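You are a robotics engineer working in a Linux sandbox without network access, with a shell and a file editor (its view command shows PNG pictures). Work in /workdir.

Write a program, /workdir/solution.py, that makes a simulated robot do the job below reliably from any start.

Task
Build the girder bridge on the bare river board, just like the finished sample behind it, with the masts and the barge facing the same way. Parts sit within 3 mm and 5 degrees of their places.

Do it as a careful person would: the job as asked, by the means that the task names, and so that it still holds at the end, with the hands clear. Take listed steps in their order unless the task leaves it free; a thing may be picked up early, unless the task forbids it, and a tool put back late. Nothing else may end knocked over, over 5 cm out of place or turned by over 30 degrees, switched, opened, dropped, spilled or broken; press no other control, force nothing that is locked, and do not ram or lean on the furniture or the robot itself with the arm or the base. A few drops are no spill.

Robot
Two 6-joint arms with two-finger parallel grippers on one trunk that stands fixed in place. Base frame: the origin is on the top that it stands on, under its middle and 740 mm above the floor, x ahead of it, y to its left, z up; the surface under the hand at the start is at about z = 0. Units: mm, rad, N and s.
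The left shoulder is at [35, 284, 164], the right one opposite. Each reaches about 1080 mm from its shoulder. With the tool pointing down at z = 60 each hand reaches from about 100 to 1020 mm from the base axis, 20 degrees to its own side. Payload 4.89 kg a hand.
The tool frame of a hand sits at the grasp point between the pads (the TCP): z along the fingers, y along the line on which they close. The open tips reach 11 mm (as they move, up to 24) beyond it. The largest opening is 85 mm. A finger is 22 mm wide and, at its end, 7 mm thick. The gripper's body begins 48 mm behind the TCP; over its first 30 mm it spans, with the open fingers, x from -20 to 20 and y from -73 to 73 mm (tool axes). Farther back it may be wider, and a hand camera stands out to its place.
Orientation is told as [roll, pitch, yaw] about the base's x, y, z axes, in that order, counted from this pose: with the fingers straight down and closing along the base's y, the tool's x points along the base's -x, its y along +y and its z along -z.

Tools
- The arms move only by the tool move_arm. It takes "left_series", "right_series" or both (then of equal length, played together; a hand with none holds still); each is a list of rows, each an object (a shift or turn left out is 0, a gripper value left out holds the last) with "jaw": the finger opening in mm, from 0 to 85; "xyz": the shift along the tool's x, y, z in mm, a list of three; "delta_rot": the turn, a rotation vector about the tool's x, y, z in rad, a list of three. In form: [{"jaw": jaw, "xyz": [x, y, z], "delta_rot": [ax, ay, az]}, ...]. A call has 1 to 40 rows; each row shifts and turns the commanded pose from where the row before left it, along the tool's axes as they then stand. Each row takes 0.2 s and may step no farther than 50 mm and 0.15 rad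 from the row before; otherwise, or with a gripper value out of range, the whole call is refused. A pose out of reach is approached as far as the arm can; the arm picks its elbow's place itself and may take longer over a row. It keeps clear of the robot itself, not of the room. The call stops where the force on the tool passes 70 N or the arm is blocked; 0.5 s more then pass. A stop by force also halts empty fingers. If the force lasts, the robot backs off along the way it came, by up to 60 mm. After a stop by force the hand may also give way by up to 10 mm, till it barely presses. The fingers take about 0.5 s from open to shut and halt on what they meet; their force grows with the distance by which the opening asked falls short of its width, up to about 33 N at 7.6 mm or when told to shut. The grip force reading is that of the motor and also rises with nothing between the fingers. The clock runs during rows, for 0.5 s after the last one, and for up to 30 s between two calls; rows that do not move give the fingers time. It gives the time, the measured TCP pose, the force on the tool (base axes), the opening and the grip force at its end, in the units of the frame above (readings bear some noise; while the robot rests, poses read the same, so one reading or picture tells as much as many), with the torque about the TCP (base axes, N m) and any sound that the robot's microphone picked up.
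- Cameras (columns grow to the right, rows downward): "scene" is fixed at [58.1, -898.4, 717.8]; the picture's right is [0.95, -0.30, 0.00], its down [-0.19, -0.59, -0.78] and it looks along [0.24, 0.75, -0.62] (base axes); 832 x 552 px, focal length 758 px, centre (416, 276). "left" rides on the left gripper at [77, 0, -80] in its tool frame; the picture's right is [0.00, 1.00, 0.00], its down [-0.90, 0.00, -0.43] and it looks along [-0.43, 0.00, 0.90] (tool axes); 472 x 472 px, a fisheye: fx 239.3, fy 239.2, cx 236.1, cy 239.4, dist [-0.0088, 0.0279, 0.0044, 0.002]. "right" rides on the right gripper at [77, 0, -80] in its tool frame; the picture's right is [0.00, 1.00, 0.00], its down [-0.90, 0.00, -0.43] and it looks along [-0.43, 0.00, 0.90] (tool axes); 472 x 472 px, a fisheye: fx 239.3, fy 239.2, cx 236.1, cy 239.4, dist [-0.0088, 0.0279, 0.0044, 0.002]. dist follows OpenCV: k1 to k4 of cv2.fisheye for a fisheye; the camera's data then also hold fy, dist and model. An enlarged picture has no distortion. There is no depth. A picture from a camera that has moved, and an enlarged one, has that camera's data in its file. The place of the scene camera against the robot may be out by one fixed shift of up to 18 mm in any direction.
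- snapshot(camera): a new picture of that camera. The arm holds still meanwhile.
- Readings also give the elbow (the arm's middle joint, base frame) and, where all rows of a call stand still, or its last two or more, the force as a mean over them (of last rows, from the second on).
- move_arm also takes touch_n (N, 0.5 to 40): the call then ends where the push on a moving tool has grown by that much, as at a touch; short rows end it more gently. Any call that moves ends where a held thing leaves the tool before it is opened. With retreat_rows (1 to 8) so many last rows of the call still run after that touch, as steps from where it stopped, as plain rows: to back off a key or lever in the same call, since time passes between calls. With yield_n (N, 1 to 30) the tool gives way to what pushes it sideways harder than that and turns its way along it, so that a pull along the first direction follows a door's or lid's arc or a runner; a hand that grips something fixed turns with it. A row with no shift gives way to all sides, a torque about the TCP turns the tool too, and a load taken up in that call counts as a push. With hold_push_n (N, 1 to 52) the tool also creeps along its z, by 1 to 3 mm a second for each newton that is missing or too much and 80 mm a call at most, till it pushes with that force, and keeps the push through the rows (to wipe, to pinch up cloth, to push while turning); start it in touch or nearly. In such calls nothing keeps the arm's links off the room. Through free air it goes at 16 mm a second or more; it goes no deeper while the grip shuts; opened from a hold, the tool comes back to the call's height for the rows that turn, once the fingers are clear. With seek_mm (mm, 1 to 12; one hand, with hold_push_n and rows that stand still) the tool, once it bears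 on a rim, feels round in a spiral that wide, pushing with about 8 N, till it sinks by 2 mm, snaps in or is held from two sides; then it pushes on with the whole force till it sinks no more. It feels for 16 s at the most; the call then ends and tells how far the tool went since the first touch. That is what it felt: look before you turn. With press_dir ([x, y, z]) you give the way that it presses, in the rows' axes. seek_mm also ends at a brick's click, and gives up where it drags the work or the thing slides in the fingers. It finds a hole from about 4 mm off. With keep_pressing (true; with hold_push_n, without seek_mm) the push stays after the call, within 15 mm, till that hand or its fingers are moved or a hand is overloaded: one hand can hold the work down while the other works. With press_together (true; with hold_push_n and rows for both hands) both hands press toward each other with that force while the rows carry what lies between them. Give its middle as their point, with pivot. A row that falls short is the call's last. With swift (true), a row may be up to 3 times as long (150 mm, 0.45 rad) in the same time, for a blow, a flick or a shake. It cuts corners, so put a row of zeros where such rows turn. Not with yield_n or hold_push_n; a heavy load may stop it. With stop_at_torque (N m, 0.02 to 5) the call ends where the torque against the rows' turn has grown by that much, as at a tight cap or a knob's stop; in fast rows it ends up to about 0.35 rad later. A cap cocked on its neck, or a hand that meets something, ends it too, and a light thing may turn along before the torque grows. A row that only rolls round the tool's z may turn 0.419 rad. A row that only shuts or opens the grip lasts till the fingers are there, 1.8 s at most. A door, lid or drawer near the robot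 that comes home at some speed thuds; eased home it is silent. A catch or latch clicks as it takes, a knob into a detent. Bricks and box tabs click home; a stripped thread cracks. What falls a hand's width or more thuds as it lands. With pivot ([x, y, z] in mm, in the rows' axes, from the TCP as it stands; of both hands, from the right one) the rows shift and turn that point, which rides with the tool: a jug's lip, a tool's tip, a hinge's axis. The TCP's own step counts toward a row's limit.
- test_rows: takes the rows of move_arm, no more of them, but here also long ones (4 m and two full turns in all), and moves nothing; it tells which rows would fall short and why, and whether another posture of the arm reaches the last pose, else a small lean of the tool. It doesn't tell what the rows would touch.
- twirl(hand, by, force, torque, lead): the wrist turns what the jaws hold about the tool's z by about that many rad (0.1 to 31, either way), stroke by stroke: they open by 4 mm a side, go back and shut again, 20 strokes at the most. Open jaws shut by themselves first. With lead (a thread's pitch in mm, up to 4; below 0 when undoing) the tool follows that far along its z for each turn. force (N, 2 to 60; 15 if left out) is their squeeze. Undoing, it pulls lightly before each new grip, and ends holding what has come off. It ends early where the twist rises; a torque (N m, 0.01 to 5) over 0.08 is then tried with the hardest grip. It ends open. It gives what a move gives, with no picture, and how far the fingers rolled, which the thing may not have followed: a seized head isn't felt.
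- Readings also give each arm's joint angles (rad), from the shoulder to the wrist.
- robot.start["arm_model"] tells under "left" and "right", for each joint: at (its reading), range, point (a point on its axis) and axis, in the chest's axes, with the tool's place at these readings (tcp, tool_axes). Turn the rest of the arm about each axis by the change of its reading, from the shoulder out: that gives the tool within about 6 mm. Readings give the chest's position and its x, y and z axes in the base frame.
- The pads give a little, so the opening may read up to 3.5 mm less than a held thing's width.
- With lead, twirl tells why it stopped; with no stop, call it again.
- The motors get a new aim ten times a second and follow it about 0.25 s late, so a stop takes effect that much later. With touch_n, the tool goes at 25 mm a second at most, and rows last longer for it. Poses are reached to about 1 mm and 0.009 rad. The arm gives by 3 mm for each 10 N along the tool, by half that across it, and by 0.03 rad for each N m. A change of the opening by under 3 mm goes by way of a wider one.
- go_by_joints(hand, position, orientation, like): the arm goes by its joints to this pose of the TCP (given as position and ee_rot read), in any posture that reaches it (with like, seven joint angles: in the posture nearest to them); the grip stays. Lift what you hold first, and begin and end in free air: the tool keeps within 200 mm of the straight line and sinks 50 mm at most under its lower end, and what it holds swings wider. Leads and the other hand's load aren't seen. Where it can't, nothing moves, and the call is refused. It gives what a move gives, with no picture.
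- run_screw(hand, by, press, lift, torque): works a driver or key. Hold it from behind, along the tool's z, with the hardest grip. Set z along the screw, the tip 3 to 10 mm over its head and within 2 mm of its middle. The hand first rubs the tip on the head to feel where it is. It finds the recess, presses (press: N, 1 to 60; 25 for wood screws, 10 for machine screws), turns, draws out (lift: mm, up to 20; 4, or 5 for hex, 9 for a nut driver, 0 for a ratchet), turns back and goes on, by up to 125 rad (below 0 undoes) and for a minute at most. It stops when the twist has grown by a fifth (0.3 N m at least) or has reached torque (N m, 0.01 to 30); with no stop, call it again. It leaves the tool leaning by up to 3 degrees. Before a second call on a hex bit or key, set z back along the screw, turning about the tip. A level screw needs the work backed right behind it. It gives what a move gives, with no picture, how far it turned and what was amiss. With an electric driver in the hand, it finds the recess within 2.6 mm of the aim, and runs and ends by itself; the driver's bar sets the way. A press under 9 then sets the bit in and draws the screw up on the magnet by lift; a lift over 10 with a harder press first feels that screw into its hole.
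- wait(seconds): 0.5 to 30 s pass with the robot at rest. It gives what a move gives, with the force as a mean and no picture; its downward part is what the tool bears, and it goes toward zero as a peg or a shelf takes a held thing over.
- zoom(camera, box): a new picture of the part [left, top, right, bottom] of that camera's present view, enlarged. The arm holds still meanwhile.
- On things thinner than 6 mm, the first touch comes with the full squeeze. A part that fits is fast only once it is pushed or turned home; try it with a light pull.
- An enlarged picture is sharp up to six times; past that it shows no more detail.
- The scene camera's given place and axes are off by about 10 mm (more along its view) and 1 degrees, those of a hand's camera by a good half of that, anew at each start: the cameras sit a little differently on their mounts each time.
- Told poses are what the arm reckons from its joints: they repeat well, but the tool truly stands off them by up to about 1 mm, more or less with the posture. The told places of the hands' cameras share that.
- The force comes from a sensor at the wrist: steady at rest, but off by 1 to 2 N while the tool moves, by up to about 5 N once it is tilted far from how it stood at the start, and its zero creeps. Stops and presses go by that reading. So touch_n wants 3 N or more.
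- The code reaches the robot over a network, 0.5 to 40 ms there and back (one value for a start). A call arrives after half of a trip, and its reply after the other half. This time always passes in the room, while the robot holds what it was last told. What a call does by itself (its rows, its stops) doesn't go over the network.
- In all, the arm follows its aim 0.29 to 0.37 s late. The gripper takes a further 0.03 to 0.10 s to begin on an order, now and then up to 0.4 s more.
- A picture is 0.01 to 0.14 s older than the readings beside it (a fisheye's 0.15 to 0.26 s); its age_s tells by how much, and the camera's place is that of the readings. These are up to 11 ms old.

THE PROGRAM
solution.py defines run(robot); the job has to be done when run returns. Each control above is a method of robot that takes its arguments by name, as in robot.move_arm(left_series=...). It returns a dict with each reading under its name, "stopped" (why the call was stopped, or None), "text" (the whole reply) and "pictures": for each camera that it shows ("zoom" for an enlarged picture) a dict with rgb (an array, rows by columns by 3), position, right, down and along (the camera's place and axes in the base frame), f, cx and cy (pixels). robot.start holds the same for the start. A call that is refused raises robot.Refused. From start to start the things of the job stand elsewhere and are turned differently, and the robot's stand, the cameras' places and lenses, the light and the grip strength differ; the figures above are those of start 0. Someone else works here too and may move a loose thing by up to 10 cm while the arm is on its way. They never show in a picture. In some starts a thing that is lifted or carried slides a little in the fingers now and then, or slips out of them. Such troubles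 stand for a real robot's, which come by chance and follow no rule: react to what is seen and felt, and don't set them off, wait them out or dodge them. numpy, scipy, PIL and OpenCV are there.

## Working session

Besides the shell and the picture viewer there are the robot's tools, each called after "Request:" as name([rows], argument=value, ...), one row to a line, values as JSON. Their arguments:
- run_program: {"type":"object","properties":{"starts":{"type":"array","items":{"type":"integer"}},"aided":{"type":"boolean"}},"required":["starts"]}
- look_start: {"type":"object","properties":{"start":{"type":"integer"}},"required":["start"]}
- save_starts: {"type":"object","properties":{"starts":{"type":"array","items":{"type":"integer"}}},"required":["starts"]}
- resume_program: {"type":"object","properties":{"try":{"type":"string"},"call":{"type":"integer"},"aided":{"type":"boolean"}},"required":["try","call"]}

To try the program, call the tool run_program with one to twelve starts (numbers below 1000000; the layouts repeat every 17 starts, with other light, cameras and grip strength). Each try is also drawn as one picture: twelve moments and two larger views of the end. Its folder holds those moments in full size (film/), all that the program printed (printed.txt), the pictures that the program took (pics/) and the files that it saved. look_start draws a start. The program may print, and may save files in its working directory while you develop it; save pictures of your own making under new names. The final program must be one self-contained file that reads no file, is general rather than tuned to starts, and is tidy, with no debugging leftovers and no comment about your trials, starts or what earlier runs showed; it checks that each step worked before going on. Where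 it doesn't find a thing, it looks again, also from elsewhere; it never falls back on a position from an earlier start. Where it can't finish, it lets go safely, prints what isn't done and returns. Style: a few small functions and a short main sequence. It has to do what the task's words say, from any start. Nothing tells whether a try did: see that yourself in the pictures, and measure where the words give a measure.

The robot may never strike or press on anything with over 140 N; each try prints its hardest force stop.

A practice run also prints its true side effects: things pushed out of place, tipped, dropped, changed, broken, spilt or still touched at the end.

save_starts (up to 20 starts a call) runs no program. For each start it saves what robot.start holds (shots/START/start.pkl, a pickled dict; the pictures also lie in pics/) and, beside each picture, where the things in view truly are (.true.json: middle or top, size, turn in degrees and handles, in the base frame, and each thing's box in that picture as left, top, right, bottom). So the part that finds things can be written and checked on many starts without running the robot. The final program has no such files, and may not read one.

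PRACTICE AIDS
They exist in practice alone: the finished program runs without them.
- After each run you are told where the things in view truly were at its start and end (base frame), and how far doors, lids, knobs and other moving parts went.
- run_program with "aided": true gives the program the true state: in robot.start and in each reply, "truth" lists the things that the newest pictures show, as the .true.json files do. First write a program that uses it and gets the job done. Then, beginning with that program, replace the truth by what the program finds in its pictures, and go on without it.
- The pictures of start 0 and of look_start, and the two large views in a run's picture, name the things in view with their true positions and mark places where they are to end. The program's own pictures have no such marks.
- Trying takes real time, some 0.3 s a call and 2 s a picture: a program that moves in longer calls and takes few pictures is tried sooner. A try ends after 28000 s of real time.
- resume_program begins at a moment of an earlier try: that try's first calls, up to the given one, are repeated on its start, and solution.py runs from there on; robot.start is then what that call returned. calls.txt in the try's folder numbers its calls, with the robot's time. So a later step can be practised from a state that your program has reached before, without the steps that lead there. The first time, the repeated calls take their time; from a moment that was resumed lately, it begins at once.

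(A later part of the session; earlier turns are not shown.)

```bash
cd /workdir/runs; grep -v "  check\|remeasure\|  bridge\|  load\|stock" 017_start45/log.txt | cut -c1-250 | sed -n 1,200p
```

```text
[c0 v0 0s] MODE drop ['girder', 'barge', 'mast', 'girder', 'pier']
[c54 v15 97s] tuned right 11 (278.9,50.0,0.2,-90.0) 0.96
[c90 v25 163s] tuned left 10 (279.0,49.8,0.4,-90.0) 0.94
[c102 v29 195s] sample barge [0.77 0.46]
[c108 v31 205s] sample mast [0.85 0.53 0.75 0.55]
[c114 v33 215s] sample mast [0.89 0.54 0.69 0.57]
[c161 v47 435s] checkpoint
[c173 v51 479s] pick pier right (520.6,-172.4,0.0,-0.1) cost 0 lean 0.0
[c179 v53 491s]   found (520.5,-172.1,0.4,0.7) 0.88
[c189 v54 506s]   grip [ 0.38 -0.36 -0.77  0.13 -0.06 -0.09] 56.1 [ 0.4 -0.7 -0.5]
[c195 v56 545s]   settled [-0.17  0.35 11.19  0.04  0.06 -0.08] [-1.  -0.5 -0.9]
[c196 v56 550s]   down [-0.37  0.11 -0.71  0.04  0.06 -0.08] [-0.4  0.   0.6] True
[c201 v57 557s]   placed [-0.02  0.02 -0.03  0.    0.02 -0.1 ]
[c201 v57 557s] checkpoint
[c210 v60 572s] pick abutment right (415.4,-195.1,0.0,-95.4) cost 0 lean 0.0
[c216 v62 581s]   found (414.9,-194.8,1.0,-95.3) 0.87
[c225 v63 594s]   grip [-0.4   0.18  0.19 -0.07  0.15  0.17] 56.1 [-0.2  0.4  0.4]
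[c231 v65 623s]   settled [-0.01  0.5  11.4   0.2   0.17 -0.03] [-0.2 -0.5 -0.8]
[c232 v65 630s]   down [-0.08  0.08  0.3  -0.14 -0.   -0.03] [-0.2  0.6  1. ] True
[c237 v66 641s]   placed [-0.01  0.21  0.14 -0.02  0.03  0.05]
[c237 v66 641s] checkpoint
[c246 v69 661s] pick abutment right (478.9,313.6,0.0,-17.0) cost 0 lean 0.0
[c253 v71 677s]   found (478.6,313.0,0.7,-17.0) 0.91
[c261 v72 688s]   grip [-0.3   0.09  0.12  0.09 -0.09  0.  ] 56.1 [0.5 0.5 0.2]
[c269 v74 729s]   settled [-0.22 -0.01 11.45  0.24 -0.1  -0.1 ] [-0.9  0.2 -1.9]
[c270 v74 735s]   down [ 0.08 -0.09 -0.05  0.13 -0.22 -0.1 ] [0.8 0.1 0.7] True
[c275 v75 742s]   placed [ 0.3   0.1   0.26  0.02 -0.02  0.04]
[c275 v75 742s] checkpoint
[c287 v79 757s] pick barge right (472.4,-40.4,0.0,-49.7) cost 0 lean 0.0
[c294 v81 768s]   found (472.0,-40.3,0.6,-49.5) 0.91
[c301 v82 780s]   grip [ 0.03 -0.04 -0.21 -0.02  0.02  0.26] 18.1 [-0.5 -0.4  0.6]
[c303 v82 791s]   >> stopped in row 37 (right hand): the held thing left the tool; the commanded pose is now the measured one 516.9
[c303 v82 791s] TROUBLE the right arm stopped: stopped in row 37 (right hand): the held thing left the tool; the commanded pose is now the measured one
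[c354 v96 894s]   tumbled [0.6  0.59 0.58 0.58 0.54 0.53 0.52 0.5  0.49 0.48 0.47 0.45] [0.42 0.4  0.48 0.51 0.54 0.52 0.5  0.64 0.36 0.46 0.37 0.6 ]
[c354 v96 897s]   locate barge (329.4,111.9,41.1,-36.1 up [ 0.06  0.   -1.  ]) 0.40 (365.0,101.0,9.7,141.8 up [-0.35 -0.06  0.94]) 0.66 (363.6,102.2,13.0,-37.1 up [-0.03  0.06 -1.  ]) 0.73 (372.4,94.9,14.4,-36.6 up [0.63 0.07 0.77]) 0.59
[c379 v102 967s]   tumbled [0.69 0.69 0.68 0.67 0.67 0.67 0.66 0.65 0.57 0.56] [0.57 0.71 0.58 0.49 0.47 0.43 0.51 0.41 0.35 0.35]
[c379 v102 970s]   locate barge (329.0,111.7,49.0,138.7 up [ 0.01  0.04 -1.  ]) 0.31 (566.5,112.1,42.0,90.2) 0.74 (566.5,112.0,52.5,-90.4 up [-0.02 -0.08 -1.  ]) 0.76 (566.2,111.7,42.9,89.8) 0.75
[c399 v108 1032s]   tumbled [0.55 0.52 0.51 0.51 0.5  0.49 0.47 0.47 0.46 0.45 0.44 0.42 0.4 ] [0.36 0.36 0.34 0.33 0.44 0.32 0.42 0.36 0.35 0.37 0.27 0.28 0.32]
[c399 v108 1035s]   locate barge (331.5,112.2,43.8,-40.2 up [-0.06 -0.08 -0.99]) 0.32 (321.7,92.8,137.1,163.7 up [-0.99  0.02  0.11]) 0.45 (311.9,86.2,142.3,89.4 up [0.94 0.35 0.04]) 0.41 (315.3,81.9,136.9,-0.6 up [ 0.89 -0.09  0.44]) 0.42
[c417 v114 1078s]   tumbled [0.56 0.53 0.52 0.5  0.5  0.49 0.49 0.49 0.48 0.46 0.46 0.45 0.43 0.42] [0.41 0.39 0.4  0.42 0.43 0.39 0.41 0.48 0.42 0.41 0.48 0.8  0.39 0.61]
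[c417 v114 1081s]   locate barge (323.9,108.2,44.1,-49.6 up [ 0.13  0.08 -0.99]) 0.30 (365.4,101.9,8.8,142.8 up [-0.26 -0.11  0.96]) 0.80 (365.4,101.9,8.8,142.8 up [-0.26 -0.11  0.96]) 0.80 (366.8,110.5,9.2,-31.3 up [-0.   -0.98 -0.2 ]) 0.49
[c417 v114 1081s] checkpoint
[c417 v114 1083s] pick barge left (365.4,101.9,8.8,142.8 up [-0.26 -0.11  0.96]) cost 6.15 lean 0.29
[c423 v116 1105s]   found (362.2,102.6,17.5,-37.6 up [-0.26  0.1  -0.96]) 0.86
[c423 v116 1105s] TROUBLE the barge faces another way than it seemed to
[c454 v124 1166s] checkpoint
[c454 v124 1180s] pick barge left (362.2,102.6,17.5,-37.6 up [-0.26  0.1  -0.96]) cost 6.79 lean 0.45
[c460 v126 1198s]   found (361.9,102.8,17.4,-37.6 up [-0.26  0.1  -0.96]) 0.86
[c467 v127 1209s]   grip [-0.17  0.21 -0.54  0.02  0.12 -0.48] 18.1 [ 1.   0.6 -0.4]
[c467 v127 1210s]   meeting (414.5,78.2,230.3,61.4 up [0.99 0.   0.1 ]) 2
[c469 v127 1225s]   >> stopped in row 40 (left hand): the held thing left the tool; the commanded pose is now the measured one 860.1
[c469 v127 1225s] TROUBLE the left arm stopped: stopped in row 40 (left hand): the held thing left the tool; the commanded pose is now the measured one
[c518 v141 1324s]   tumbled [0.63 0.61 0.6  0.6  0.6  0.6  0.57 0.57 0.57 0.53] [0.4  0.52 0.43 0.48 0.63 0.34 0.75 0.52 0.37 0.36]
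[c518 v141 1325s]   locate barge (320.1,97.0,101.9,-158.1 up [-0.77  0.5  -0.4 ]) 0.34 (294.2,89.6,13.3,-168.9) 0.75 (294.6,88.2,22.8,10.8 up [ 0.    0.31 -0.95]) 0.71 (294.3,88.1,23.7,11.6 up [-0.06  0.28 -0.96]) 0.67
[c537 v147 1370s]   tumbled [0.71 0.67 0.67 0.66 0.65 0.65 0.64 0.63 0.57] [0.68 0.68 0.43 0.51 0.53 0.52 0.4  0.52 0.39]
[c537 v147 1374s]   locate barge (317.6,98.1,101.3,-152.9 up [0.89 0.37 0.27]) 0.30 (564.8,113.5,48.9,-90.3 up [-0.02  0.5  -0.87]) 0.70 (566.5,112.0,42.5,89.9) 0.74 (560.2,112.1,48.3,91.3 up [0.02 0.91 0.41]) 0.52
[c557 v153 1423s]   tumbled [0.68 0.66 0.66 0.65 0.65 0.65 0.63 0.63] [0.47 0.39 0.45 0.4  0.66 0.56 0.39 0.55]
[c557 v153 1425s]   locate barge (323.2,103.8,102.0,31.3 up [ 0.87 -0.43 -0.23]) 0.39 (294.2,91.6,20.8,9.9 up [-0.03 -0.47 -0.88]) 0.66 (294.3,91.6,20.5,10.7 up [ 0.   -0.48 -0.88]) 0.67 (294.4,91.6,20.6,10.6 up [ 0.01 -0.47 -0.88]) 0.66
[c575 v159 1467s]   tumbled [0.67 0.66 0.66 0.65 0.64 0.64 0.64 0.61] [0.42 0.51 0.47 0.41 0.57 0.75 0.53 0.74]
[c575 v159 1470s]   locate barge (315.3,94.5,99.0,29.2 up [-0.85 -0.4   0.35]) 0.35 (293.8,88.5,24.9,11.8 up [-0.09  0.29 -0.95]) 0.75 (294.3,89.5,12.8,-169.3) 0.74 (293.7,88.5,24.9,12.0 up [-0.1   0.31 -0.95]) 0.75
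[c593 v165 1514s]   tumbled [0.69 0.68 0.65 0.64 0.64 0.63 0.62 0.6  0.59 0.58 0.54] [0.42 0.43 0.35 0.42 0.57 0.43 0.5  0.42 0.36 0.39 0.36]
[c593 v165 1516s]   locate barge (321.8,103.8,105.7,-152.2 up [-0.86  0.32 -0.39]) 0.31 (294.0,88.1,25.3,11.7 up [-0.13  0.28 -0.95]) 0.61 (293.9,90.7,12.6,-168.2 up [-0.   -0.06  1.  ]) 0.69 (293.9,91.0,13.6,-168.9 up [-0.06 -0.13  0.99]) 0.56
[c593 v165 1516s] checkpoint
[c593 v165 1516s] pick barge left (294.2,89.6,13.3,-168.9) cost 7.07 lean 0.02
[c599 v167 1531s]   found (294.0,90.0,21.8,10.5 up [ 0.02 -0.04 -1.  ]) 0.89
[c599 v167 1531s] TROUBLE the barge faces another way than it seemed to
[c630 v175 1587s] checkpoint
[c630 v175 1589s] pick barge left (294.0,90.0,21.8,10.5 up [ 0.02 -0.04 -1.  ]) cost 7.69 lean 0.05
[c636 v177 1601s]   found (294.1,90.4,22.2,10.6 up [ 0.01 -0.04 -1.  ]) 0.93
[c646 v178 1615s]   grip [-0.42 -0.05 -0.88  0.04 -0.17  0.01] 58.8 [0.4 0.2 0.2]
[c646 v178 1616s]   meeting (405.3,-61.5,262.2,-61.3 up [-1.    0.06  0.  ]) 0
[c655 v180 1649s]   offered [ 0.26 -0.11  0.56 -0.41 -0.85 -0.48] 0.82
[c659 v180 1658s]   grip [-0.05 -0.06 -0.23  0.05  0.01 -0.02] 18.1 [-1.7 -2.6 -6.3]
[c662 v180 1667s]   aside (490.0,-29.9,0.0,-60.0)
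[c672 v181 1733s]   settled [ 0.08  0.36 11.08 -0.05 -0.23 -0.14] [0.1 0.5 0.9]
[c673 v181 1736s]   down [ 0.07  0.74 10.88  0.29 -0.18 -0.14] [-0.8  1.   2.2] True
[c681 v183 1747s]   lost barge (490.0,-29.9,0.0,-60.0)
[c681 v183 1747s] TROUBLE the barge does not stand where it was put
[c732 v197 1860s]   tumbled [0.73 0.72 0.71 0.71 0.71 0.68 0.68 0.65 0.64] [0.51 0.53 0.59 0.58 0.49 0.52 0.86 0.52 0.47]
[c732 v197 1862s]   locate barge (492.8,-34.1,15.7,120.0 up [-0.19  0.   -0.98]) 0.77 (493.3,-34.8,16.1,121.0 up [-0.24  0.06 -0.97]) 0.88 (493.3,-34.8,16.2,121.1 up [-0.24  0.06 -0.97]) 0.88 (499.2,-28.6,7.8,-116.4 up [-0.23  0.96  0.14]) 0.59
[c732 v197 1862s] checkpoint
[c732 v197 1863s] pick barge right (493.3,-34.8,16.2,121.1 up [-0.24  0.06 -0.97]) cost 2.17 lean 0.29
[c739 v199 1879s]   found (493.2,-34.6,16.4,120.1 up [-0.23  0.01 -0.97]) 0.87
[c746 v200 1887s]   grip [ 0.15  0.43 -0.68  0.29 -0.03  0.17] 18.1 [-0.5  1.3  2.6]
[c746 v200 1888s]   meeting (414.2,-148.7,215.5,118.6 up [-0.74  0.64  0.19]) 2
[c756 v202 1939s]   offered [ 0.06  0.35  0.25  0.25 -0.62 -0.26] 0.94
[c760 v202 1949s]   grip [ 0.42  0.31  0.2   0.24 -0.12  0.09] 18.1 [ 3.   2.  -0.4]
[c763 v202 1956s]   aside (490.0,-69.9,0.0,120.0)
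[c773 v203 2009s]   settled [ 0.05 -0.03 11.2   0.19  0.09 -0.09] [0.1 0.1 0.8]
[c774 v203 2014s]   down [-0.41 -0.14  0.72  0.19  0.21 -0.1 ] [ 0.2 -0.6  1.1] True
[c782 v205 2024s] checkpoint
[c794 v209 2042s] pick barge left (490.1,-70.0,0.3,119.9) cost 0 lean 0.0
[c800 v211 2050s]   found (489.7,-69.6,0.7,119.9) 0.82
[c811 v212 2063s]   grip [ 0.19  0.63 -0.68  0.3   0.19 -0.06] 18.1 [-0.3  0.3 -0.5]
[c813 v212 2071s] FORCED DROP barge (316.6,131.7,35.0,100.0)
[c814 v212 2072s] TROUBLE the left arm stopped: forced drop
[c864 v226 2170s]   tumbled [0.69 0.66 0.66 0.65 0.65 0.64 0.61 0.57] [0.45 0.49 0.49 0.47 0.51 0.75 0.59 0.63]
[c864 v226 2177s]   locate barge (319.9,134.6,47.3,93.7 up [-0.09  0.07 -0.99]) 0.33 (355.6,136.2,0.8,98.5) 0.78 (355.6,136.2,0.8,98.5) 0.78 (356.6,136.4,0.4,99.4 up [ 0.   -0.08  1.  ]) 0.72 (355.7,136.2,0.7,98.6) 0.77
[c864 v226 2177s] checkpoint
[c864 v226 2180s] pick deck left (406.3,113.0,0.0,72.6) cost 6.5 lean 0.3
[c870 v228 2199s]   found (406.1,112.6,0.8,72.6) 0.96
[c877 v229 2208s]   grip [ 0.55  0.05 -0.22  0.07 -0.06  0.12] 58.0 [1.1 0.4 1.2]
[c877 v229 2209s]   aside (450.0,370.3,0.0,120.0)
[c883 v230 2231s]   settled [ 0.07 -0.34 10.74 -0.06  0.31  0.16] [0.5 1.1 0. ]
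[c884 v230 2234s]   down [-0.09 -0.08  0.54 -0.17  0.31  0.19] [0.1 1.1 1.1] True
[c892 v232 2243s] checkpoint
[c892 v232 2244s] pick barge left (355.6,136.2,0.0,98.5) cost 11.25 lean 0.55
[c899 v234 2256s]   found (356.1,136.6,0.5,98.7) 0.82
[c906 v235 2266s]   grip [-0.04  0.82 -4.85  0.51  0.2  -0.02] 46.4 [ 4.4 -2.  12. ]
[c908 v235 2269s] TROUBLE the fingers missed the barge
[c939 v243 2326s]   lost barge (356.4,136.5,0.9,98.7)
[c958 v249 2362s]   tumbled [0.63 0.62 0.61 0.61 0.59 0.57 0.54 0.53] [0.38 0.46 0.42 0.45 0.5  0.78 0.7  0.52]
[c958 v249 2365s]   locate barge (352.8,140.8,0.7,106.2) 0.79 (352.9,140.9,0.6,106.3) 0.79 (352.9,140.9,0.6,106.3) 0.79 (352.9,140.8,0.6,106.3) 0.79 (352.8,140.7,0.9,106.3) 0.78
[c958 v249 2365s] checkpoint
[c958 v249 2366s] pick mast right (456.6,228.2,0.0,-92.0) cost 0 lean 0.0
[c970 v251 2401s]   found (456.5,227.7,0.5,-91.0) 0.93
[c979 v252 2412s]   grip [ 0.1  -0.54  0.76 -0.06  0.32 -0.13] 4.8 [-1.6  1.   1.2]
[c979 v252 2413s]   aside (410.0,170.3,0.0,-90.0)
[c986 v253 2428s]   settled [-0.01 -0.24 10.16 -0.16  0.28  0.06] [-1.   1.2  0.7]
[c987 v253 2432s]   down [-0.31  0.16  0.96 -0.16  0.28  0.06] [-0.6  0.7  1.5] True
[c995 v255 2443s] checkpoint
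[c995 v255 2444s] pick mast right (410.0,171.0,0.4,-89.9) cost 0 lean 0.0
[c1001 v257 2458s]   found (409.9,171.6,0.7,-89.8) 0.86
[c1011 v258 2475s]   grip [-0.15  0.3   0.62 -0.18 -0.12  0.26] 4.8 [-0.6  1.   1.7]
[c1011 v258 2475s]   aside (410.0,90.3,0.0,-90.0)
[c1017 v259 2493s]   settled [ 0.65  0.09 10.64 -0.25 -0.3  -0.02] [-0.1  1.4  0.5]
[c1018 v259 2497s]   down [ 0.55  0.19  0.84 -0.25 -0.3  -0.02] [-0.2  0.5  2.1] True
[c1026 v261 2509s] checkpoint
[c1026 v261 2511s] pick mast right (410.4,89.5,0.6,-89.8) cost 0 lean 0.0
[c1032 v263 2525s]   found (410.4,89.1,0.6,-89.8) 0.9
[c1040 v264 2538s]   grip [-0.05  0.12  0.11 -0.46  0.12  0.39] 4.8 [-0.9  0.7  1.6]
[c1040 v264 2538s]   aside (410.0,170.3,0.0,-90.0)
[c1045 v265 2555s]   settled [ 0.62 -0.26 10.79  0.13 -0.16  0.27] [-0.3  1.3  1.3]
[c1046 v265 2559s]   down [ 0.55  0.04  1.09  0.13 -0.05  0.27] [-0.1  0.3  1.9] True
[c1054 v267 2569s] checkpoint
[c1054 v267 2570s] pick mast right (409.8,170.2,0.7,-89.7) cost 0 lean 0.0
[c1060 v269 2579s]   found (409.9,170.3,1.0,-89.3) 0.92
[c1069 v270 2593s]   grip [-0.39 -0.32 -0.51 -0.21 -0.01 -0.34] 4.8 [-0.2  0.7  1.1]
[c1069 v270 2593s]   aside (410.0,90.3,0.0,-90.0)
[c1077 v271 2613s]   settled [-0.06 -0.21 10.57 -0.27 -0.39  0.2 ] [-0.2  0.5  1. ]
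[c1078 v271 2617s]   down [-0.26 -0.11  1.07 -0.27 -0.39  0.2 ] [-1.1  1.3  1.7] True
[c1086 v273 2627s] checkpoint
[c1086 v273 2628s] pick mast right (410.0,90.8,0.8,-89.4) cost 0 lean 0.0
[c1092 v275 2637s]   found (410.0,90.9,0.9,-89.7) 0.93
[c1103 v276 2656s]   grip [ 0.15  0.08 -0.55 -0.07  0.12  0.25] 4.8 [-0.7  1.4  1.1]
[c1103 v276 2657s]   aside (410.0,170.3,0.0,-90.0)
[c1111 v277 2676s]   settled [ 0.18 -0.22 10.78 -0.11 -0.12 -0.27] [-1.2  1.2  0.4]
[c1112 v277 2680s]   down [ 0.08 -0.02  1.08 -0.11 -0.12 -0.27] [-0.7  0.7  2.8] True
[c1120 v279 2691s] checkpoint
[c1120 v279 2693s] pick mast right (409.5,170.3,0.5,-90.1) cost 0 lean 0.0
[c1126 v281 2707s]   found (409.4,171.0,0.9,-90.1) 0.86
[c1133 v282 2717s]   grip [ 0.01 -0.09 -0.5   0.02 -0.16  0.26] 4.8 [-0.3  0.7  0.5]
[c1133 v282 2717s]   aside (410.0,90.3,0.0,-90.0)
[c1138 v283 2733s]   settled [ 0.38 -0.07 10.39 -0.19 -0.24  0.25] [-0.8  0.6  0.4]
[c1139 v283 2737s]   down [ 0.38  0.03  0.99 -0.19 -0.24  0.25] [-0.6  0.4  1.8] True
[c1147 v285 2749s] checkpoint
[c1147 v285 2750s] pick mast left (410.3,89.9,0.8,-89.5) cost 0 lean 0.0
[c1159 v287 2785s]   found (409.9,89.4,0.9,-89.4) 0.87
[c1168 v288 2800s]   grip [ 0.11 -0.07 -0.31 -0.07 -0.07  0.11] 4.8 [0.5 0.6 0.3]
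[c1168 v288 2800s]   aside (490.0,50.3,0.0,-90.0)
[c1173 v289 2816s]   settled [ 0.18 -0.47 11.63  0.01  0.06 -0.16] [1.1 0.9 0. ]
[c1174 v289 2822s]   down [ 0.38  0.22  1.23  0.07  0.06 -0.16] [0.5 0.  0. ] True
[c1182 v291 2833s] checkpoint
[c1182 v291 2834s] pick mast left (405.9,270.2,0.0,153.6) cost 0 lean 0.0
[c1188 v293 2845s]   found (405.6,269.7,0.7,153.8) 0.87
[c1198 v294 2857s]   grip [ 0.14 -0.1   0.17 -0.   -0.09 -0.4 ] 4.8 [ 0.7 -0.1  0.3]
[c1198 v294 2858s]   aside (410.0,170.3,0.0,150.0)
[c1203 v295 2872s]   settled [ 0.51 -0.17 10.6  -0.08 -0.25  0.17] [ 0.5 -0.3  0.6]
[c1204 v295 2877s]   down [ 0.7  -0.2   0.8  -0.02 -0.25  0.17] [ 0.4 -0.2  1.1] True
[c1212 v297 2887s] checkpoint
[c1212 v297 2888s] pick mast left (409.2,170.4,1.3,150.3) cost 0 lean 0.0
[c1218 v299 2897s]   found (409.3,170.9,1.0,150.3) 0.88
[c1226 v300 2907s]   grip [ 0.   -0.25 -0.64 -0.07  0.08  0.09] 4.8 [0.  0.3 0.3]
[c1226 v300 2908s]   aside (410.0,90.3,0.0,150.0)
[c1231 v301 2921s]   settled [ 0.58 -0.23 10.52 -0.02 -0.14  0.03] [ 1.1  0.3 -0.5]
[c1232 v301 2925s]   down [ 0.48 -0.06  0.82 -0.02 -0.14  0.03] [1.1 0.7 0.2] True
[c1240 v303 2935s] checkpoint
[c1240 v303 2937s] pick mast left (409.5,90.9,1.0,150.2) cost 0 lean 0.0
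[c1246 v305 2951s]   found (409.8,91.5,0.7,150.3) 0.85
[c1254 v306 2961s]   grip [ 0.24  0.16 -0.13 -0.01 -0.02  0.17] 4.8 [0.8 0.3 0.3]
[c1254 v306 2962s]   aside (410.0,170.3,0.0,150.0)
[c1260 v307 2976s]   settled [-0.38 -0.01 10.92  0.01  0.02 -0.12] [ 0.5  0.  -0.1]
[c1261 v307 2980s]   down [-0.12  0.14  0.62  0.01  0.02 -0.12] [ 1.  -0.4  0.7] True
[c1269 v309 2988s] checkpoint
[c1269 v309 2989s] pick mast left (410.2,170.3,0.8,148.7) cost 0 lean 0.0
[c1275 v311 3001s]   found (409.9,169.4,0.7,149.9) 0.89
[c1282 v312 3010s]   grip [ 0.19  0.03  0.11  0.11  0.03 -0.24] 4.8 [ 1.2 -0.1  0.4]
[c1282 v312 3011s]   aside (410.0,90.3,0.0,150.0)
[c1289 v313 3025s]   settled [-0.77 -0.36 10.56 -0.06  0.25 -0.  ] [0.6 0.1 0.2]
[c1290 v313 3028s]   down [-0.82 -0.27  0.56 -0.06  0.25 -0.  ] [ 0.6 -0.9  1.2] True
[c1298 v315 3035s] checkpoint
[c1298 v315 3036s] pick mast left (410.8,90.3,0.8,150.3) cost 0 lean 0.0
[c1304 v317 3048s]   found (410.9,91.1,0.8,150.1) 0.84
[c1311 v318 3057s]   grip [ 0.02  0.85  0.17 -0.13 -0.1  -0.03] 4.8 [0.6 0.2 0.1]
[c1311 v318 3058s]   aside (410.0,170.3,0.0,150.0)
[c1316 v319 3071s]   settled [-0.1   0.51 11.7   0.11  0.24 -0.17] [ 0.2 -0.2  0.3]
[c1317 v319 3076s]   down [-0.32  0.58  0.4   0.17  0.24 -0.17] [0.6 0.3 1. ] True
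[c1325 v321 3085s] checkpoint
[c1325 v321 3086s] pick mast left (409.9,169.9,0.6,149.8) cost 0 lean 0.0
[c1331 v323 3099s]   found (409.6,169.3,1.2,149.9) 0.87
```

```bash
cd /workdir/runs; f(){ grep -v "  check\|remeasure\|  bridge\|  load\|stock\|checkpoint\|settled\|  tumbled\|sample\|tuned" $1/log.txt | cut -c1-${2:-230}; }; f 017_start46 | sed -n 10,100p; echo; f 017_start47 | sed -n 1,60p
```

```text
[c234 v64 675s]   grip [ 0.38 -0.49 -0.77  0.11 -0.15  0.15] 56.0 [0.6 0.  0. ]
[c241 v66 712s]   down [-0.2  -0.37 -0.31 -0.04 -0.06 -0.02] [0.1 0.  0.2] True
[c246 v67 717s]   placed [ 0.03 -0.06  0.12 -0.03  0.02  0.06]
[c261 v70 748s] pick abutment left (562.3,286.9,0.0,25.5) cost 0 lean 0.0
[c267 v72 758s]   found (562.6,287.1,0.7,25.5) 0.87
[c276 v73 769s]   grip [ 0.13  0.21  0.15 -0.11  0.13 -0.  ] 56.0 [0.  0.3 0.4]
[c283 v75 810s]   down [-0.27 -0.65 -0.22 -0.06  0.03 -0.  ] [0.3 0.5 1.5] True
[c288 v76 816s]   placed [-0.34 -0.18 -0.01  0.01  0.03 -0.05]
[c300 v80 835s] pick barge left (540.9,-157.2,0.0,-35.7) cost 0 lean 0.0
[c306 v82 845s]   found (540.3,-156.7,0.8,-35.7) 0.89
[c316 v83 858s]   grip [-0.63 -0.17 -0.54 -0.24 -0.01  0.07] 17.9 [-0.1  0.8  0.5]
[c318 v83 869s] FORCED DROP barge (323.4,67.1,33.4,69.5)
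[c319 v83 871s] TROUBLE the left arm stopped: forced drop
[c367 v97 983s]   locate barge (325.6,63.3,41.4,73.5 up [-0.03  0.02 -1.  ]) 0.32 (357.7,75.4,12.7,52.7) 0.84 (357.7,75.4,12.7,52.7) 0.84 (357.7,75.3,12.7,52.7) 0.84
[c367 v97 984s] pick barge left (357.7,75.4,12.7,52.7) cost 4.8 lean 0.01
[c373 v99 998s]   found (358.1,75.5,21.8,-127.4 up [-0.  0. -1.]) 0.89
[c373 v99 998s] TROUBLE the barge faces another way than it seemed to
[c403 v107 1064s] pick barge left (358.1,75.5,21.8,-127.4 up [-0.  0. -1.]) cost 4.71 lean 0.18
[c409 v109 1075s]   found (358.1,75.8,13.0,52.6) 0.91
[c409 v109 1075s] TROUBLE the barge faces another way than it seemed to
[c439 v117 1143s] pick barge left (358.1,75.8,13.0,52.6) cost 4.76 lean 0.0
[c445 v119 1154s]   found (357.9,75.5,21.5,-127.3 up [-0.01 -0.   -1.  ]) 0.87
[c445 v119 1154s] TROUBLE the barge faces another way than it seemed to
[c475 v127 1216s] pick barge left (357.9,75.5,21.5,-127.3 up [-0.01 -0.   -1.  ]) cost 4.78 lean 0.01
[c481 v129 1232s]   found (357.4,75.2,21.4,-127.5 up [ 0.01  0.   -1.  ]) 0.9
[c489 v130 1243s]   grip [ 0.37  0.15  0.1  -0.19  0.26 -0.07] 17.9 [ 0.  -0.3  0.1]
[c489 v130 1243s]   draw out [53.94 10.73  2.  ]
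[c490 v130 1248s]   meeting (476.3,-41.0,249.7,-61.4 up [-0.76 -0.64 -0.  ]) 2
[c499 v132 1292s]   offered [-0.1   0.58  1.08  0.12 -0.34  0.05] 0.67
[c506 v132 1306s]   grip [-0.46  0.06  0.12  0.03 -0.    0.03] 17.9 [3.7 0.3 0.7]
[c509 v132 1313s]   aside (530.0,-119.9,0.0,-120.0)
[c520 v133 1376s]   down [ 0.11  0.24  9.86  0.12 -0.1   0.05] [ 0.1 -0.5  0. ] True
[c528 v135 1386s]   lost barge (530.0,-119.9,0.0,-120.0)
[c528 v135 1386s] TROUBLE the barge does not stand where it was put
[c579 v149 1497s]   locate barge (527.7,-123.6,14.8,59.2 up [-0.14 -0.06 -0.99]) 0.66 (527.1,-124.8,16.3,61.0 up [-0.23  0.04 -0.97]) 0.82 (527.1,-124.7,16.3,60.8 up [-0.23  0.03 -0.97]) 0.82 (533.8,-128.3,6.0,4.7 up [ 0.33 -0.92 
[c579 v149 1497s] pick barge right (527.1,-124.7,16.3,60.8 up [-0.23  0.03 -0.97]) cost 1.48 lean 0.12
[c585 v151 1515s]   found (527.1,-124.9,16.6,60.3 up [-0.23 -0.   -0.97]) 0.95
[c594 v152 1527s]   grip [ 0.38 -0.2   0.14 -0.2   0.26 -0.17] 17.9 [0.  0.  0.1]
[c594 v152 1528s]   meeting (484.7,-58.8,232.5,118.6 up [-0.75  0.64  0.13]) 2
[c603 v154 1586s]   offered [-0.59 -0.21  0.56 -0.29 -0.05  0.1 ] 0.96
[c608 v154 1599s]   grip [ 0.13  0.23  0.11 -0.07  0.09 -0.11] 17.9 [ 1.4  2.3 -0.9]
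[c611 v154 1606s]   aside (530.0,-0.2,0.0,120.0)
[c622 v155 1667s]   down [-0.2   0.05  1.18  0.05 -0.1   0.04] [-0.3 -0.2  1.2] True
[c639 v160 1692s] pick barge left (530.4,0.2,0.3,120.0) cost 0 lean 0.0
[c645 v162 1701s]   found (530.5,0.3,0.1,120.0) 0.87
[c648 v163 1705s]   lost barge (530.5,0.3,0.1,120.0)
[c648 v163 1705s] TROUBLE the barge is no longer there
[c696 v177 1809s]   locate barge (529.3,2.8,9.1,-60.3 up [ 0.06  0.03 -1.  ]) 0.29 (437.4,8.9,0.0,105.3) 0.88 (616.5,62.6,42.7,90.0) 0.83 (616.6,62.6,42.5,90.0) 0.81 (616.5,62.6,42.7,90.0) 0.83
[c706 v180 1832s] pick barge left (437.4,8.9,0.0,105.3) cost 0 lean 0.0
[c712 v182 1839s]   found (437.4,8.5,0.8,105.2) 0.86
[c720 v183 1850s]   grip [-0.32  0.28 -0.34 -0.14  0.11  0.03] 17.9 [0.1 0.  1. ]
[c729 v185 1877s]   down [0.08 0.43 0.5  0.01 0.05 0.26] [0.3 0.2 1. ] True
[c734 v186 1883s]   placed [ 0.24 -0.54  0.21 -0.   -0.01  0.35]
[c749 v189 1914s] pick deck right (455.4,124.8,0.0,88.0) cost 0 lean 0.0
[c755 v191 1923s]   found (455.0,124.7,0.8,88.0) 0.95
[c766 v192 1937s]   grip [-0.02  0.63  0.09  0.35 -0.25 -0.15] 57.9 [-0.9 -0.6  3.6]
[c773 v194 1967s]   down [ 0.12  0.63 -0.01  0.15  0.09 -0.08] [-0.1  0.   1.1] True
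[c778 v195 1973s]   placed [-0.42 -0.12  0.21 -0.11  0.05  0.09]
[c787 v198 1989s] pick deck right (443.3,-128.6,0.0,85.7) cost 1 lean 0.0
[c793 v200 1997s]   found (443.0,-128.0,1.0,85.7) 0.94
[c802 v201 2009s]   grip [-0.06 -0.02  0.46  0.09  0.09 -0.27] 57.9 [ 0.1 -0.2 -0.1]
[c804 v201 2017s] FORCED DROP deck (410.9,63.4,74.8,88.7)
[c805 v201 2018s] TROUBLE the right arm stopped: forced drop
[c857 v215 2139s]   locate deck (407.6,63.8,83.3,-90.4 up [-0.03  0.03 -1.  ]) 0.41 (419.9,60.3,0.6,88.6) 0.85 (419.9,60.3,0.6,-91.4) 0.85 (419.9,60.3,0.6,88.6) 0.85 (419.9,60.3,0.6,88.6) 0.85
[c857 v215 2141s] pick mast right (556.2,95.1,0.0,-53.0) cost 0 lean 0.0
[c863 v217 2159s]   found (556.2,94.8,0.7,-54.2) 0.84
[c870 v218 2169s]   grip [-0.34 -0.32  0.19  0.06 -0.09  0.06] 4.8 [ 0.  -0.1  0.5]
[c870 v218 2169s]   aside (490.0,40.0,0.0,-60.0)
[c877 v219 2187s]   down [-1.14  0.4   0.61 -0.04 -0.01 -0.36] [-0.2  0.2  0.9] True
[c885 v221 2197s] pick mast right (489.6,40.8,1.0,-60.0) cost 0 lean 0.0
[c891 v223 2205s]   found (489.8,40.8,0.9,-60.1) 0.85
[c900 v224 2216s]   grip [ 0.1   0.    0.38 -0.18  0.03  0.21] 4.8 [ 0.  -0.1  0.4]
[c900 v224 2217s]   aside (490.0,-40.0,0.0,-60.0)
[c906 v225 2232s]   down [-0.51 -0.13  1.13  0.1   0.13  0.07] [0.  0.2 0.7] True
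[c914 v227 2243s] pick mast left (489.8,-39.7,0.9,-59.4) cost 0 lean 0.0
[c926 v229 2275s]   found (490.2,-39.4,0.7,119.6) 0.89
[c926 v229 2275s] TROUBLE the mast faces another way than it seemed to
[c956 v237 2336s] pick mast left (490.2,-39.4,0.0,119.6) cost 0 lean 0.0
[c962 v239 2350s]   found (490.0,-39.5,0.5,119.7) 0.88
[c969 v240 2360s]   grip [ 0.06 -0.41 -0.22 -0.22  0.02  0.08] 4.8 [-0.6  0.   0.7]
[c969 v240 2361s]   aside (450.0,-119.7,0.0,120.0)
[c975 v241 2379s]   down [-0.06  0.17  0.94  0.17 -0.09  0.31] [-0.4  0.5  0.7] True
[c983 v243 2391s] pick mast left (450.1,-119.8,0.4,120.5) cost 0 lean 0.0
[c989 v245 2405s]   found (450.7,-119.8,0.4,-59.5) 0.9
[c989 v245 2405s] TROUBLE the mast faces another way than it seemed to
[c1019 v253 2476s] pick mast left (450.7,-119.8,0.0,-59.5) cost 0 lean 0.0
[c1025 v255 2491s]   found (450.7,-120.0,0.5,-59.3) 0.93
[c1032 v256 2503s]   grip [-0.02  0.32 -0.25 -0.04 -0.24  0.05] 4.8 [-0.2  0.2  0.5]
[c1032 v256 2504s]   aside (450.0,-199.7,0.0,-60.0)
[c1038 v257 2522s]   down [ 0.5  -0.71  0.76  0.09 -0.03 -0.22] [-0.6  0.1  1.2] True
[c1046 v259 2535s] pick mast right (547.6,195.0,0.0,-96.0) cost 0 lean 0.0

[c0 v0 0s] MODE drop ['pier', 'abutment', 'barge', 'girder', 'mast']
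[c169 v50 499s] pick pier right (537.7,-165.0,0.0,76.7) cost 1 lean 0.0
[c175 v52 510s]   found (537.7,-164.9,0.5,76.6) 0.82
[c186 v53 526s]   grip [-0.23  0.44  0.17 -0.3  -0.03 -0.15] 27.9 [ 0.5  0.  -0.2]
[c193 v55 567s]   down [ 0.27 -0.21  0.33  0.01  0.03  0.17] [0.4 0.2 0.6] True
[c198 v56 575s]   placed [-0.02  0.39  0.12 -0.01 -0.01 -0.31]
[c207 v59 591s] pick abutment right (446.5,-410.5,0.0,-170.3) cost 0 lean 0.0
[c213 v61 603s]   found (446.3,-410.1,0.7,-170.3) 0.84
[c220 v62 617s]   grip [-0.29  0.11  0.25  0.05 -0.05  0.34] 56.1 [ 0.6 -0.1  0.2]
[c222 v62 630s]   >> stopped in row 30 (right hand): the held thing left the tool; the commanded pose is now the measured one 384.8
[c222 v62 630s] TROUBLE the right arm stopped: stopped in row 30 (right hand): the held thing left the tool; the commanded pose is now the measured one
[c274 v76 778s]   locate abutment (335.6,-259.1,115.1,89.0 up [ 0.02  0.01 -1.  ]) 0.39 (341.3,-265.9,19.7,-91.4 up [-0.29 -0.    0.96]) 0.89 (343.7,-254.5,34.2,89.7 up [ 0.91 -0.07  0.41]) 0.52 (340.6,-299.0,44.8,88.2 up [-1.    
[c274 v76 778s] pick abutment right (341.3,-265.9,19.7,-91.4 up [-0.29 -0.    0.96]) cost 0.47 lean 0.12
[c281 v78 805s]   found (341.5,-266.0,19.7,-91.4 up [-0.28 -0.    0.96]) 0.83
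[c288 v79 816s]   grip [-0.29 -0.28 -0.33 -0.07 -0.27 -0.01] 56.1 [ 1.2 -0.7  0.7]
[c288 v79 817s]   aside (210.0,-259.4,0.0,-90.0)
[c295 v80 851s]   down [-0.16  0.75  0.93  0.08 -0.02  0.21] [0.3 0.2 0.3] True
[c315 v86 874s] pick abutment right (525.0,167.9,0.0,14.9) cost 0 lean 0.0
[c321 v88 884s]   found (525.6,168.1,0.5,15.0) 0.84
[c331 v89 897s]   grip [-0.19 -0.47  0.03  0.03  0.19  0.31] 56.1 [ 0.7 -0.6  0.4]
[c334 v89 910s] FORCED DROP abutment (338.5,-260.2,60.7,-89.7)
[c335 v89 911s] TROUBLE the right arm stopped: forced drop
[c367 v97 977s]   lost abutment (210.0,-259.5,0.9,-89.8)
[c387 v103 1056s]   locate abutment (333.7,-257.3,118.4,-87.8 up [-0.    0.09 -1.  ]) 0.37 (195.0,-210.1,0.2,-88.6) 0.86 (340.6,-225.9,20.9,-83.5 up [-0.07 -0.11  0.99]) 0.60 (376.3,-227.5,53.6,4.6 up [ 0.97 -0.2  -0.13]) 0.50 (34
[c399 v107 1116s]   locate abutment (206.1,-258.4,54.8,91.5 up [ 0.03 -0.02 -1.  ]) 0.42 (351.9,-234.3,27.9,-83.9 up [0.21 0.07 0.97]) 0.54 (320.7,-236.6,42.5,-169.6 up [ 0.18 -0.98  0.02]) 0.58 (345.4,-207.8,36.6,94.9 up [0.96 0.
[c418 v113 1198s]   locate abutment (209.5,-258.3,54.8,-89.6 up [-0.   -0.04 -1.  ]) 0.38 (372.7,-219.1,54.3,15.9 up [ 0.72 -0.64 -0.26]) 0.42 (348.4,-252.9,71.2,113.8 up [-0.66 -0.3  -0.69]) 0.45 (370.9,-211.9,63.6,13.8 up [ 0.79
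[c437 v119 1282s]   locate abutment (209.3,-257.9,53.1,91.1 up [-0.01 -0.03 -1.  ]) 0.35 (195.8,-226.6,0.5,91.2) 0.76 (63.9,-307.5,121.3,171.4 up [-0.24  0.37 -0.9 ]) 0.32 (23.9,-300.6,113.2,152.0 up [ 0.51 -0.84 -0.18]) 0.33 (46.
[c446 v122 1312s] pick abutment right (195.8,-226.6,0.0,91.2) cost 0 lean 0.0
[c452 v124 1324s]   found (195.3,-227.1,0.5,91.6) 0.71
[c462 v125 1337s]   grip [-0.35  0.88 -0.22  0.1  -0.14  0.1 ] 56.1 [ 0.6 -0.9  0. ]
[c462 v125 1337s]   draw out [ -6.83 -34.33   2.  ]
[c463 v125 1339s] TROUBLE the river board is not where it was
[c465 v125 1343s]   aside (530.0,-139.5,0.0,90.0)
[c472 v126 1370s]   down [ 0.19 -0.75  0.62 -0.12 -0.13  0.06] [ 0.4 -0.8  0.4] True
[c510 v136 1440s]   lost abutment (195.0,-210.1,0.0,-88.6)
[c530 v142 1506s]   locate abutment (189.8,-208.9,54.7,91.1 up [ 0.   -0.09 -1.  ]) 0.27 (347.3,-203.6,39.2,-129.4 up [-0.47 -0.67  0.57]) 0.36 (339.5,-212.9,24.7,63.5 up [-0.1   0.71  0.7 ]) 0.38 (346.1,-218.7,66.9,-80.2 up [-0.5
[c549 v148 1569s]   locate abutment (192.1,-207.9,57.4,-86.0 up [-0.05 -0.   -1.  ]) 0.25 (366.4,-227.4,12.8,-122.7 up [-0.   -0.07  1.  ]) 0.68 (382.5,-203.9,40.3,56.8 up [ 0.99 -0.1   0.06]) 0.54 (374.9,-232.8,85.7,58.0 up [ 0.0
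[c569 v154 1647s]   locate abutment (199.1,-210.8,54.4,94.1 up [-0.06  0.01 -1.  ]) 0.24 (-57.7,47.5,159.6,113.4 up [ 0.25 -0.28 -0.93]) 0.83 (-17.8,39.3,143.4,50.7 up [ 0.07  0.99 -0.09]) 0.50 (-29.1,41.4,152.5,-170.0 up [-0.96  
[c569 v154 1647s] pick abutment right (-57.7,47.5,159.6,113.4 up [ 0.25 -0.28 -0.93]) cost 1.54 lean 0.26
[c570 v154 1657s]   >> test right hand would fall short: row 5, 6, 7, 8, 9, 10, 11 (row 5: the arm would meet the robot's body; short by 20.0 mm and 0.035 rad; no clear posture reaches the last pose from here; it does with the too
[c571 v154 1658s]   >> test right hand would fall short: row 5, 6, 7, 8, 9, 10, 11 (row 5: the arm would meet the robot's body; short by 28.0 mm and 0.035 rad; no clear posture reaches the last pose from here; it does with the too
[c572 v154 1658s]   >> test right hand would fall short: row 5, 6, 7, 8, 9 (row 5: the arm would meet the robot's body; short by 17.0 mm and 0.052 rad; no clear posture reaches the last pose from here)
[c573 v154 1658s]   >> test right hand would fall short: row 5, 6, 7, 8 (row 5: the arm would meet the robot's body; short by 21.0 mm and 0.052 rad; no clear posture reaches the last pose from here)
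[c574 v154 1659s]   >> test right hand would fall short: row 4, 5, 6, 7, 8, 9, 10 (row 4: the arm would meet the robot's body; short by 17.0 mm and 0.035 rad; no clear posture reaches the last pose from here; it does with the tool
[c575 v154 1659s]   >> test right hand would fall short: row 4, 5, 6, 7, 8, 9 (row 4: the arm would meet the robot's body; short by 19.0 mm and 0.035 rad; no clear posture reaches the last pose from here; it does with the tool tur
[c576 v154 1659s]   >> test right hand would fall short: row 6, 7, 8, 9 (row 6: the arm would meet the robot's body; short by 22.0 mm and 0.052 rad; another posture of the arm reaches the last pose)
[c577 v154 1660s]   >> test right hand would fall short: row 6, 7, 8 (row 6: the arm would meet the robot's body; short by 25.0 mm and 0.052 rad; another posture of the arm reaches the last pose)
[c578 v154 1660s]   >> test right hand would fall short: row 5, 6, 7, 8, 9 (row 5: the arm would meet the robot's body; short by 27.0 mm and 0.052 rad; no clear posture reaches the last pose from here)
[c579 v154 1660s]   >> test right hand would fall short: row 4, 5, 6, 7, 8 (row 4: the arm would meet the robot's body; short by 7.0 mm and 0.017 rad; no clear posture reaches the last pose from here)
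[c583 v155 1666s]   >> test right hand would fall short: row 3, 4, 5, 6, 7, 8, 9, 10, 11 (row 3: the arm would meet the robot's body; short by 13.0 mm and 0.07 rad; another posture of the arm reaches the last pose)
[c584 v155 1666s]   >> test right hand would fall short: row 3, 4, 5, 6, 7, 8, 9, 10 (row 3: the arm would meet the robot's body; short by 15.0 mm and 0.07 rad; another posture of the arm reaches the last pose)
[c585 v155 1667s]   >> test right hand would fall short: row 3, 4, 5, 6, 7, 8, 9, 10 (row 3: the arm would meet the robot's body; short by 16.0 mm and 0.175 rad; no clear posture reaches the last pose from here; it does with the t
[c586 v155 1668s]   >> test right hand would fall short: row 3, 4, 5, 6, 7, 8, 9, 10 (row 3: the arm would meet the robot's body; short by 17.0 mm and 0.175 rad; no clear posture reaches the last pose from here; it does with the t
[c587 v155 1668s]   >> test right hand would fall short: row 6, 7, 8, 9, 10, 11 (row 6: the arm would meet the robot's body; short by 3.0 mm and 0.105 rad; another posture of the arm reaches the last pose)
[c588 v155 1669s]   >> test right hand would fall short: row 6, 7, 8, 9, 10, 11 (row 6: the arm would meet the robot's body; short by 4.0 mm and 0.122 rad; another posture of the arm reaches the last pose)
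[c589 v155 1669s]   >> test right hand would fall short: row 7, 8, 9, 10, 11, 12, 13, 14, 15, 16, 17 (row 7: the arm would meet the robot's body; short by 3.0 mm and 0.052 rad; no clear posture reaches the last pose from here; it 
[c590 v155 1669s]   >> test right hand would fall short: row 7, 8, 9, 10, 11, 12, 13, 14, 15, 16 (row 7: the arm would meet the robot's body; short by 6.0 mm and 0.087 rad; no clear posture reaches the last pose from here; it does
[c593 v156 1678s]   found (-61.7,51.6,159.9,109.2 up [ 0.29 -0.37 -0.88]) 0.34
[c593 v156 1678s]   lost abutment (-57.7,47.5,159.6,113.4 up [ 0.25 -0.28 -0.93])
[c593 v156 1678s] TROUBLE the abutment is no longer there
```

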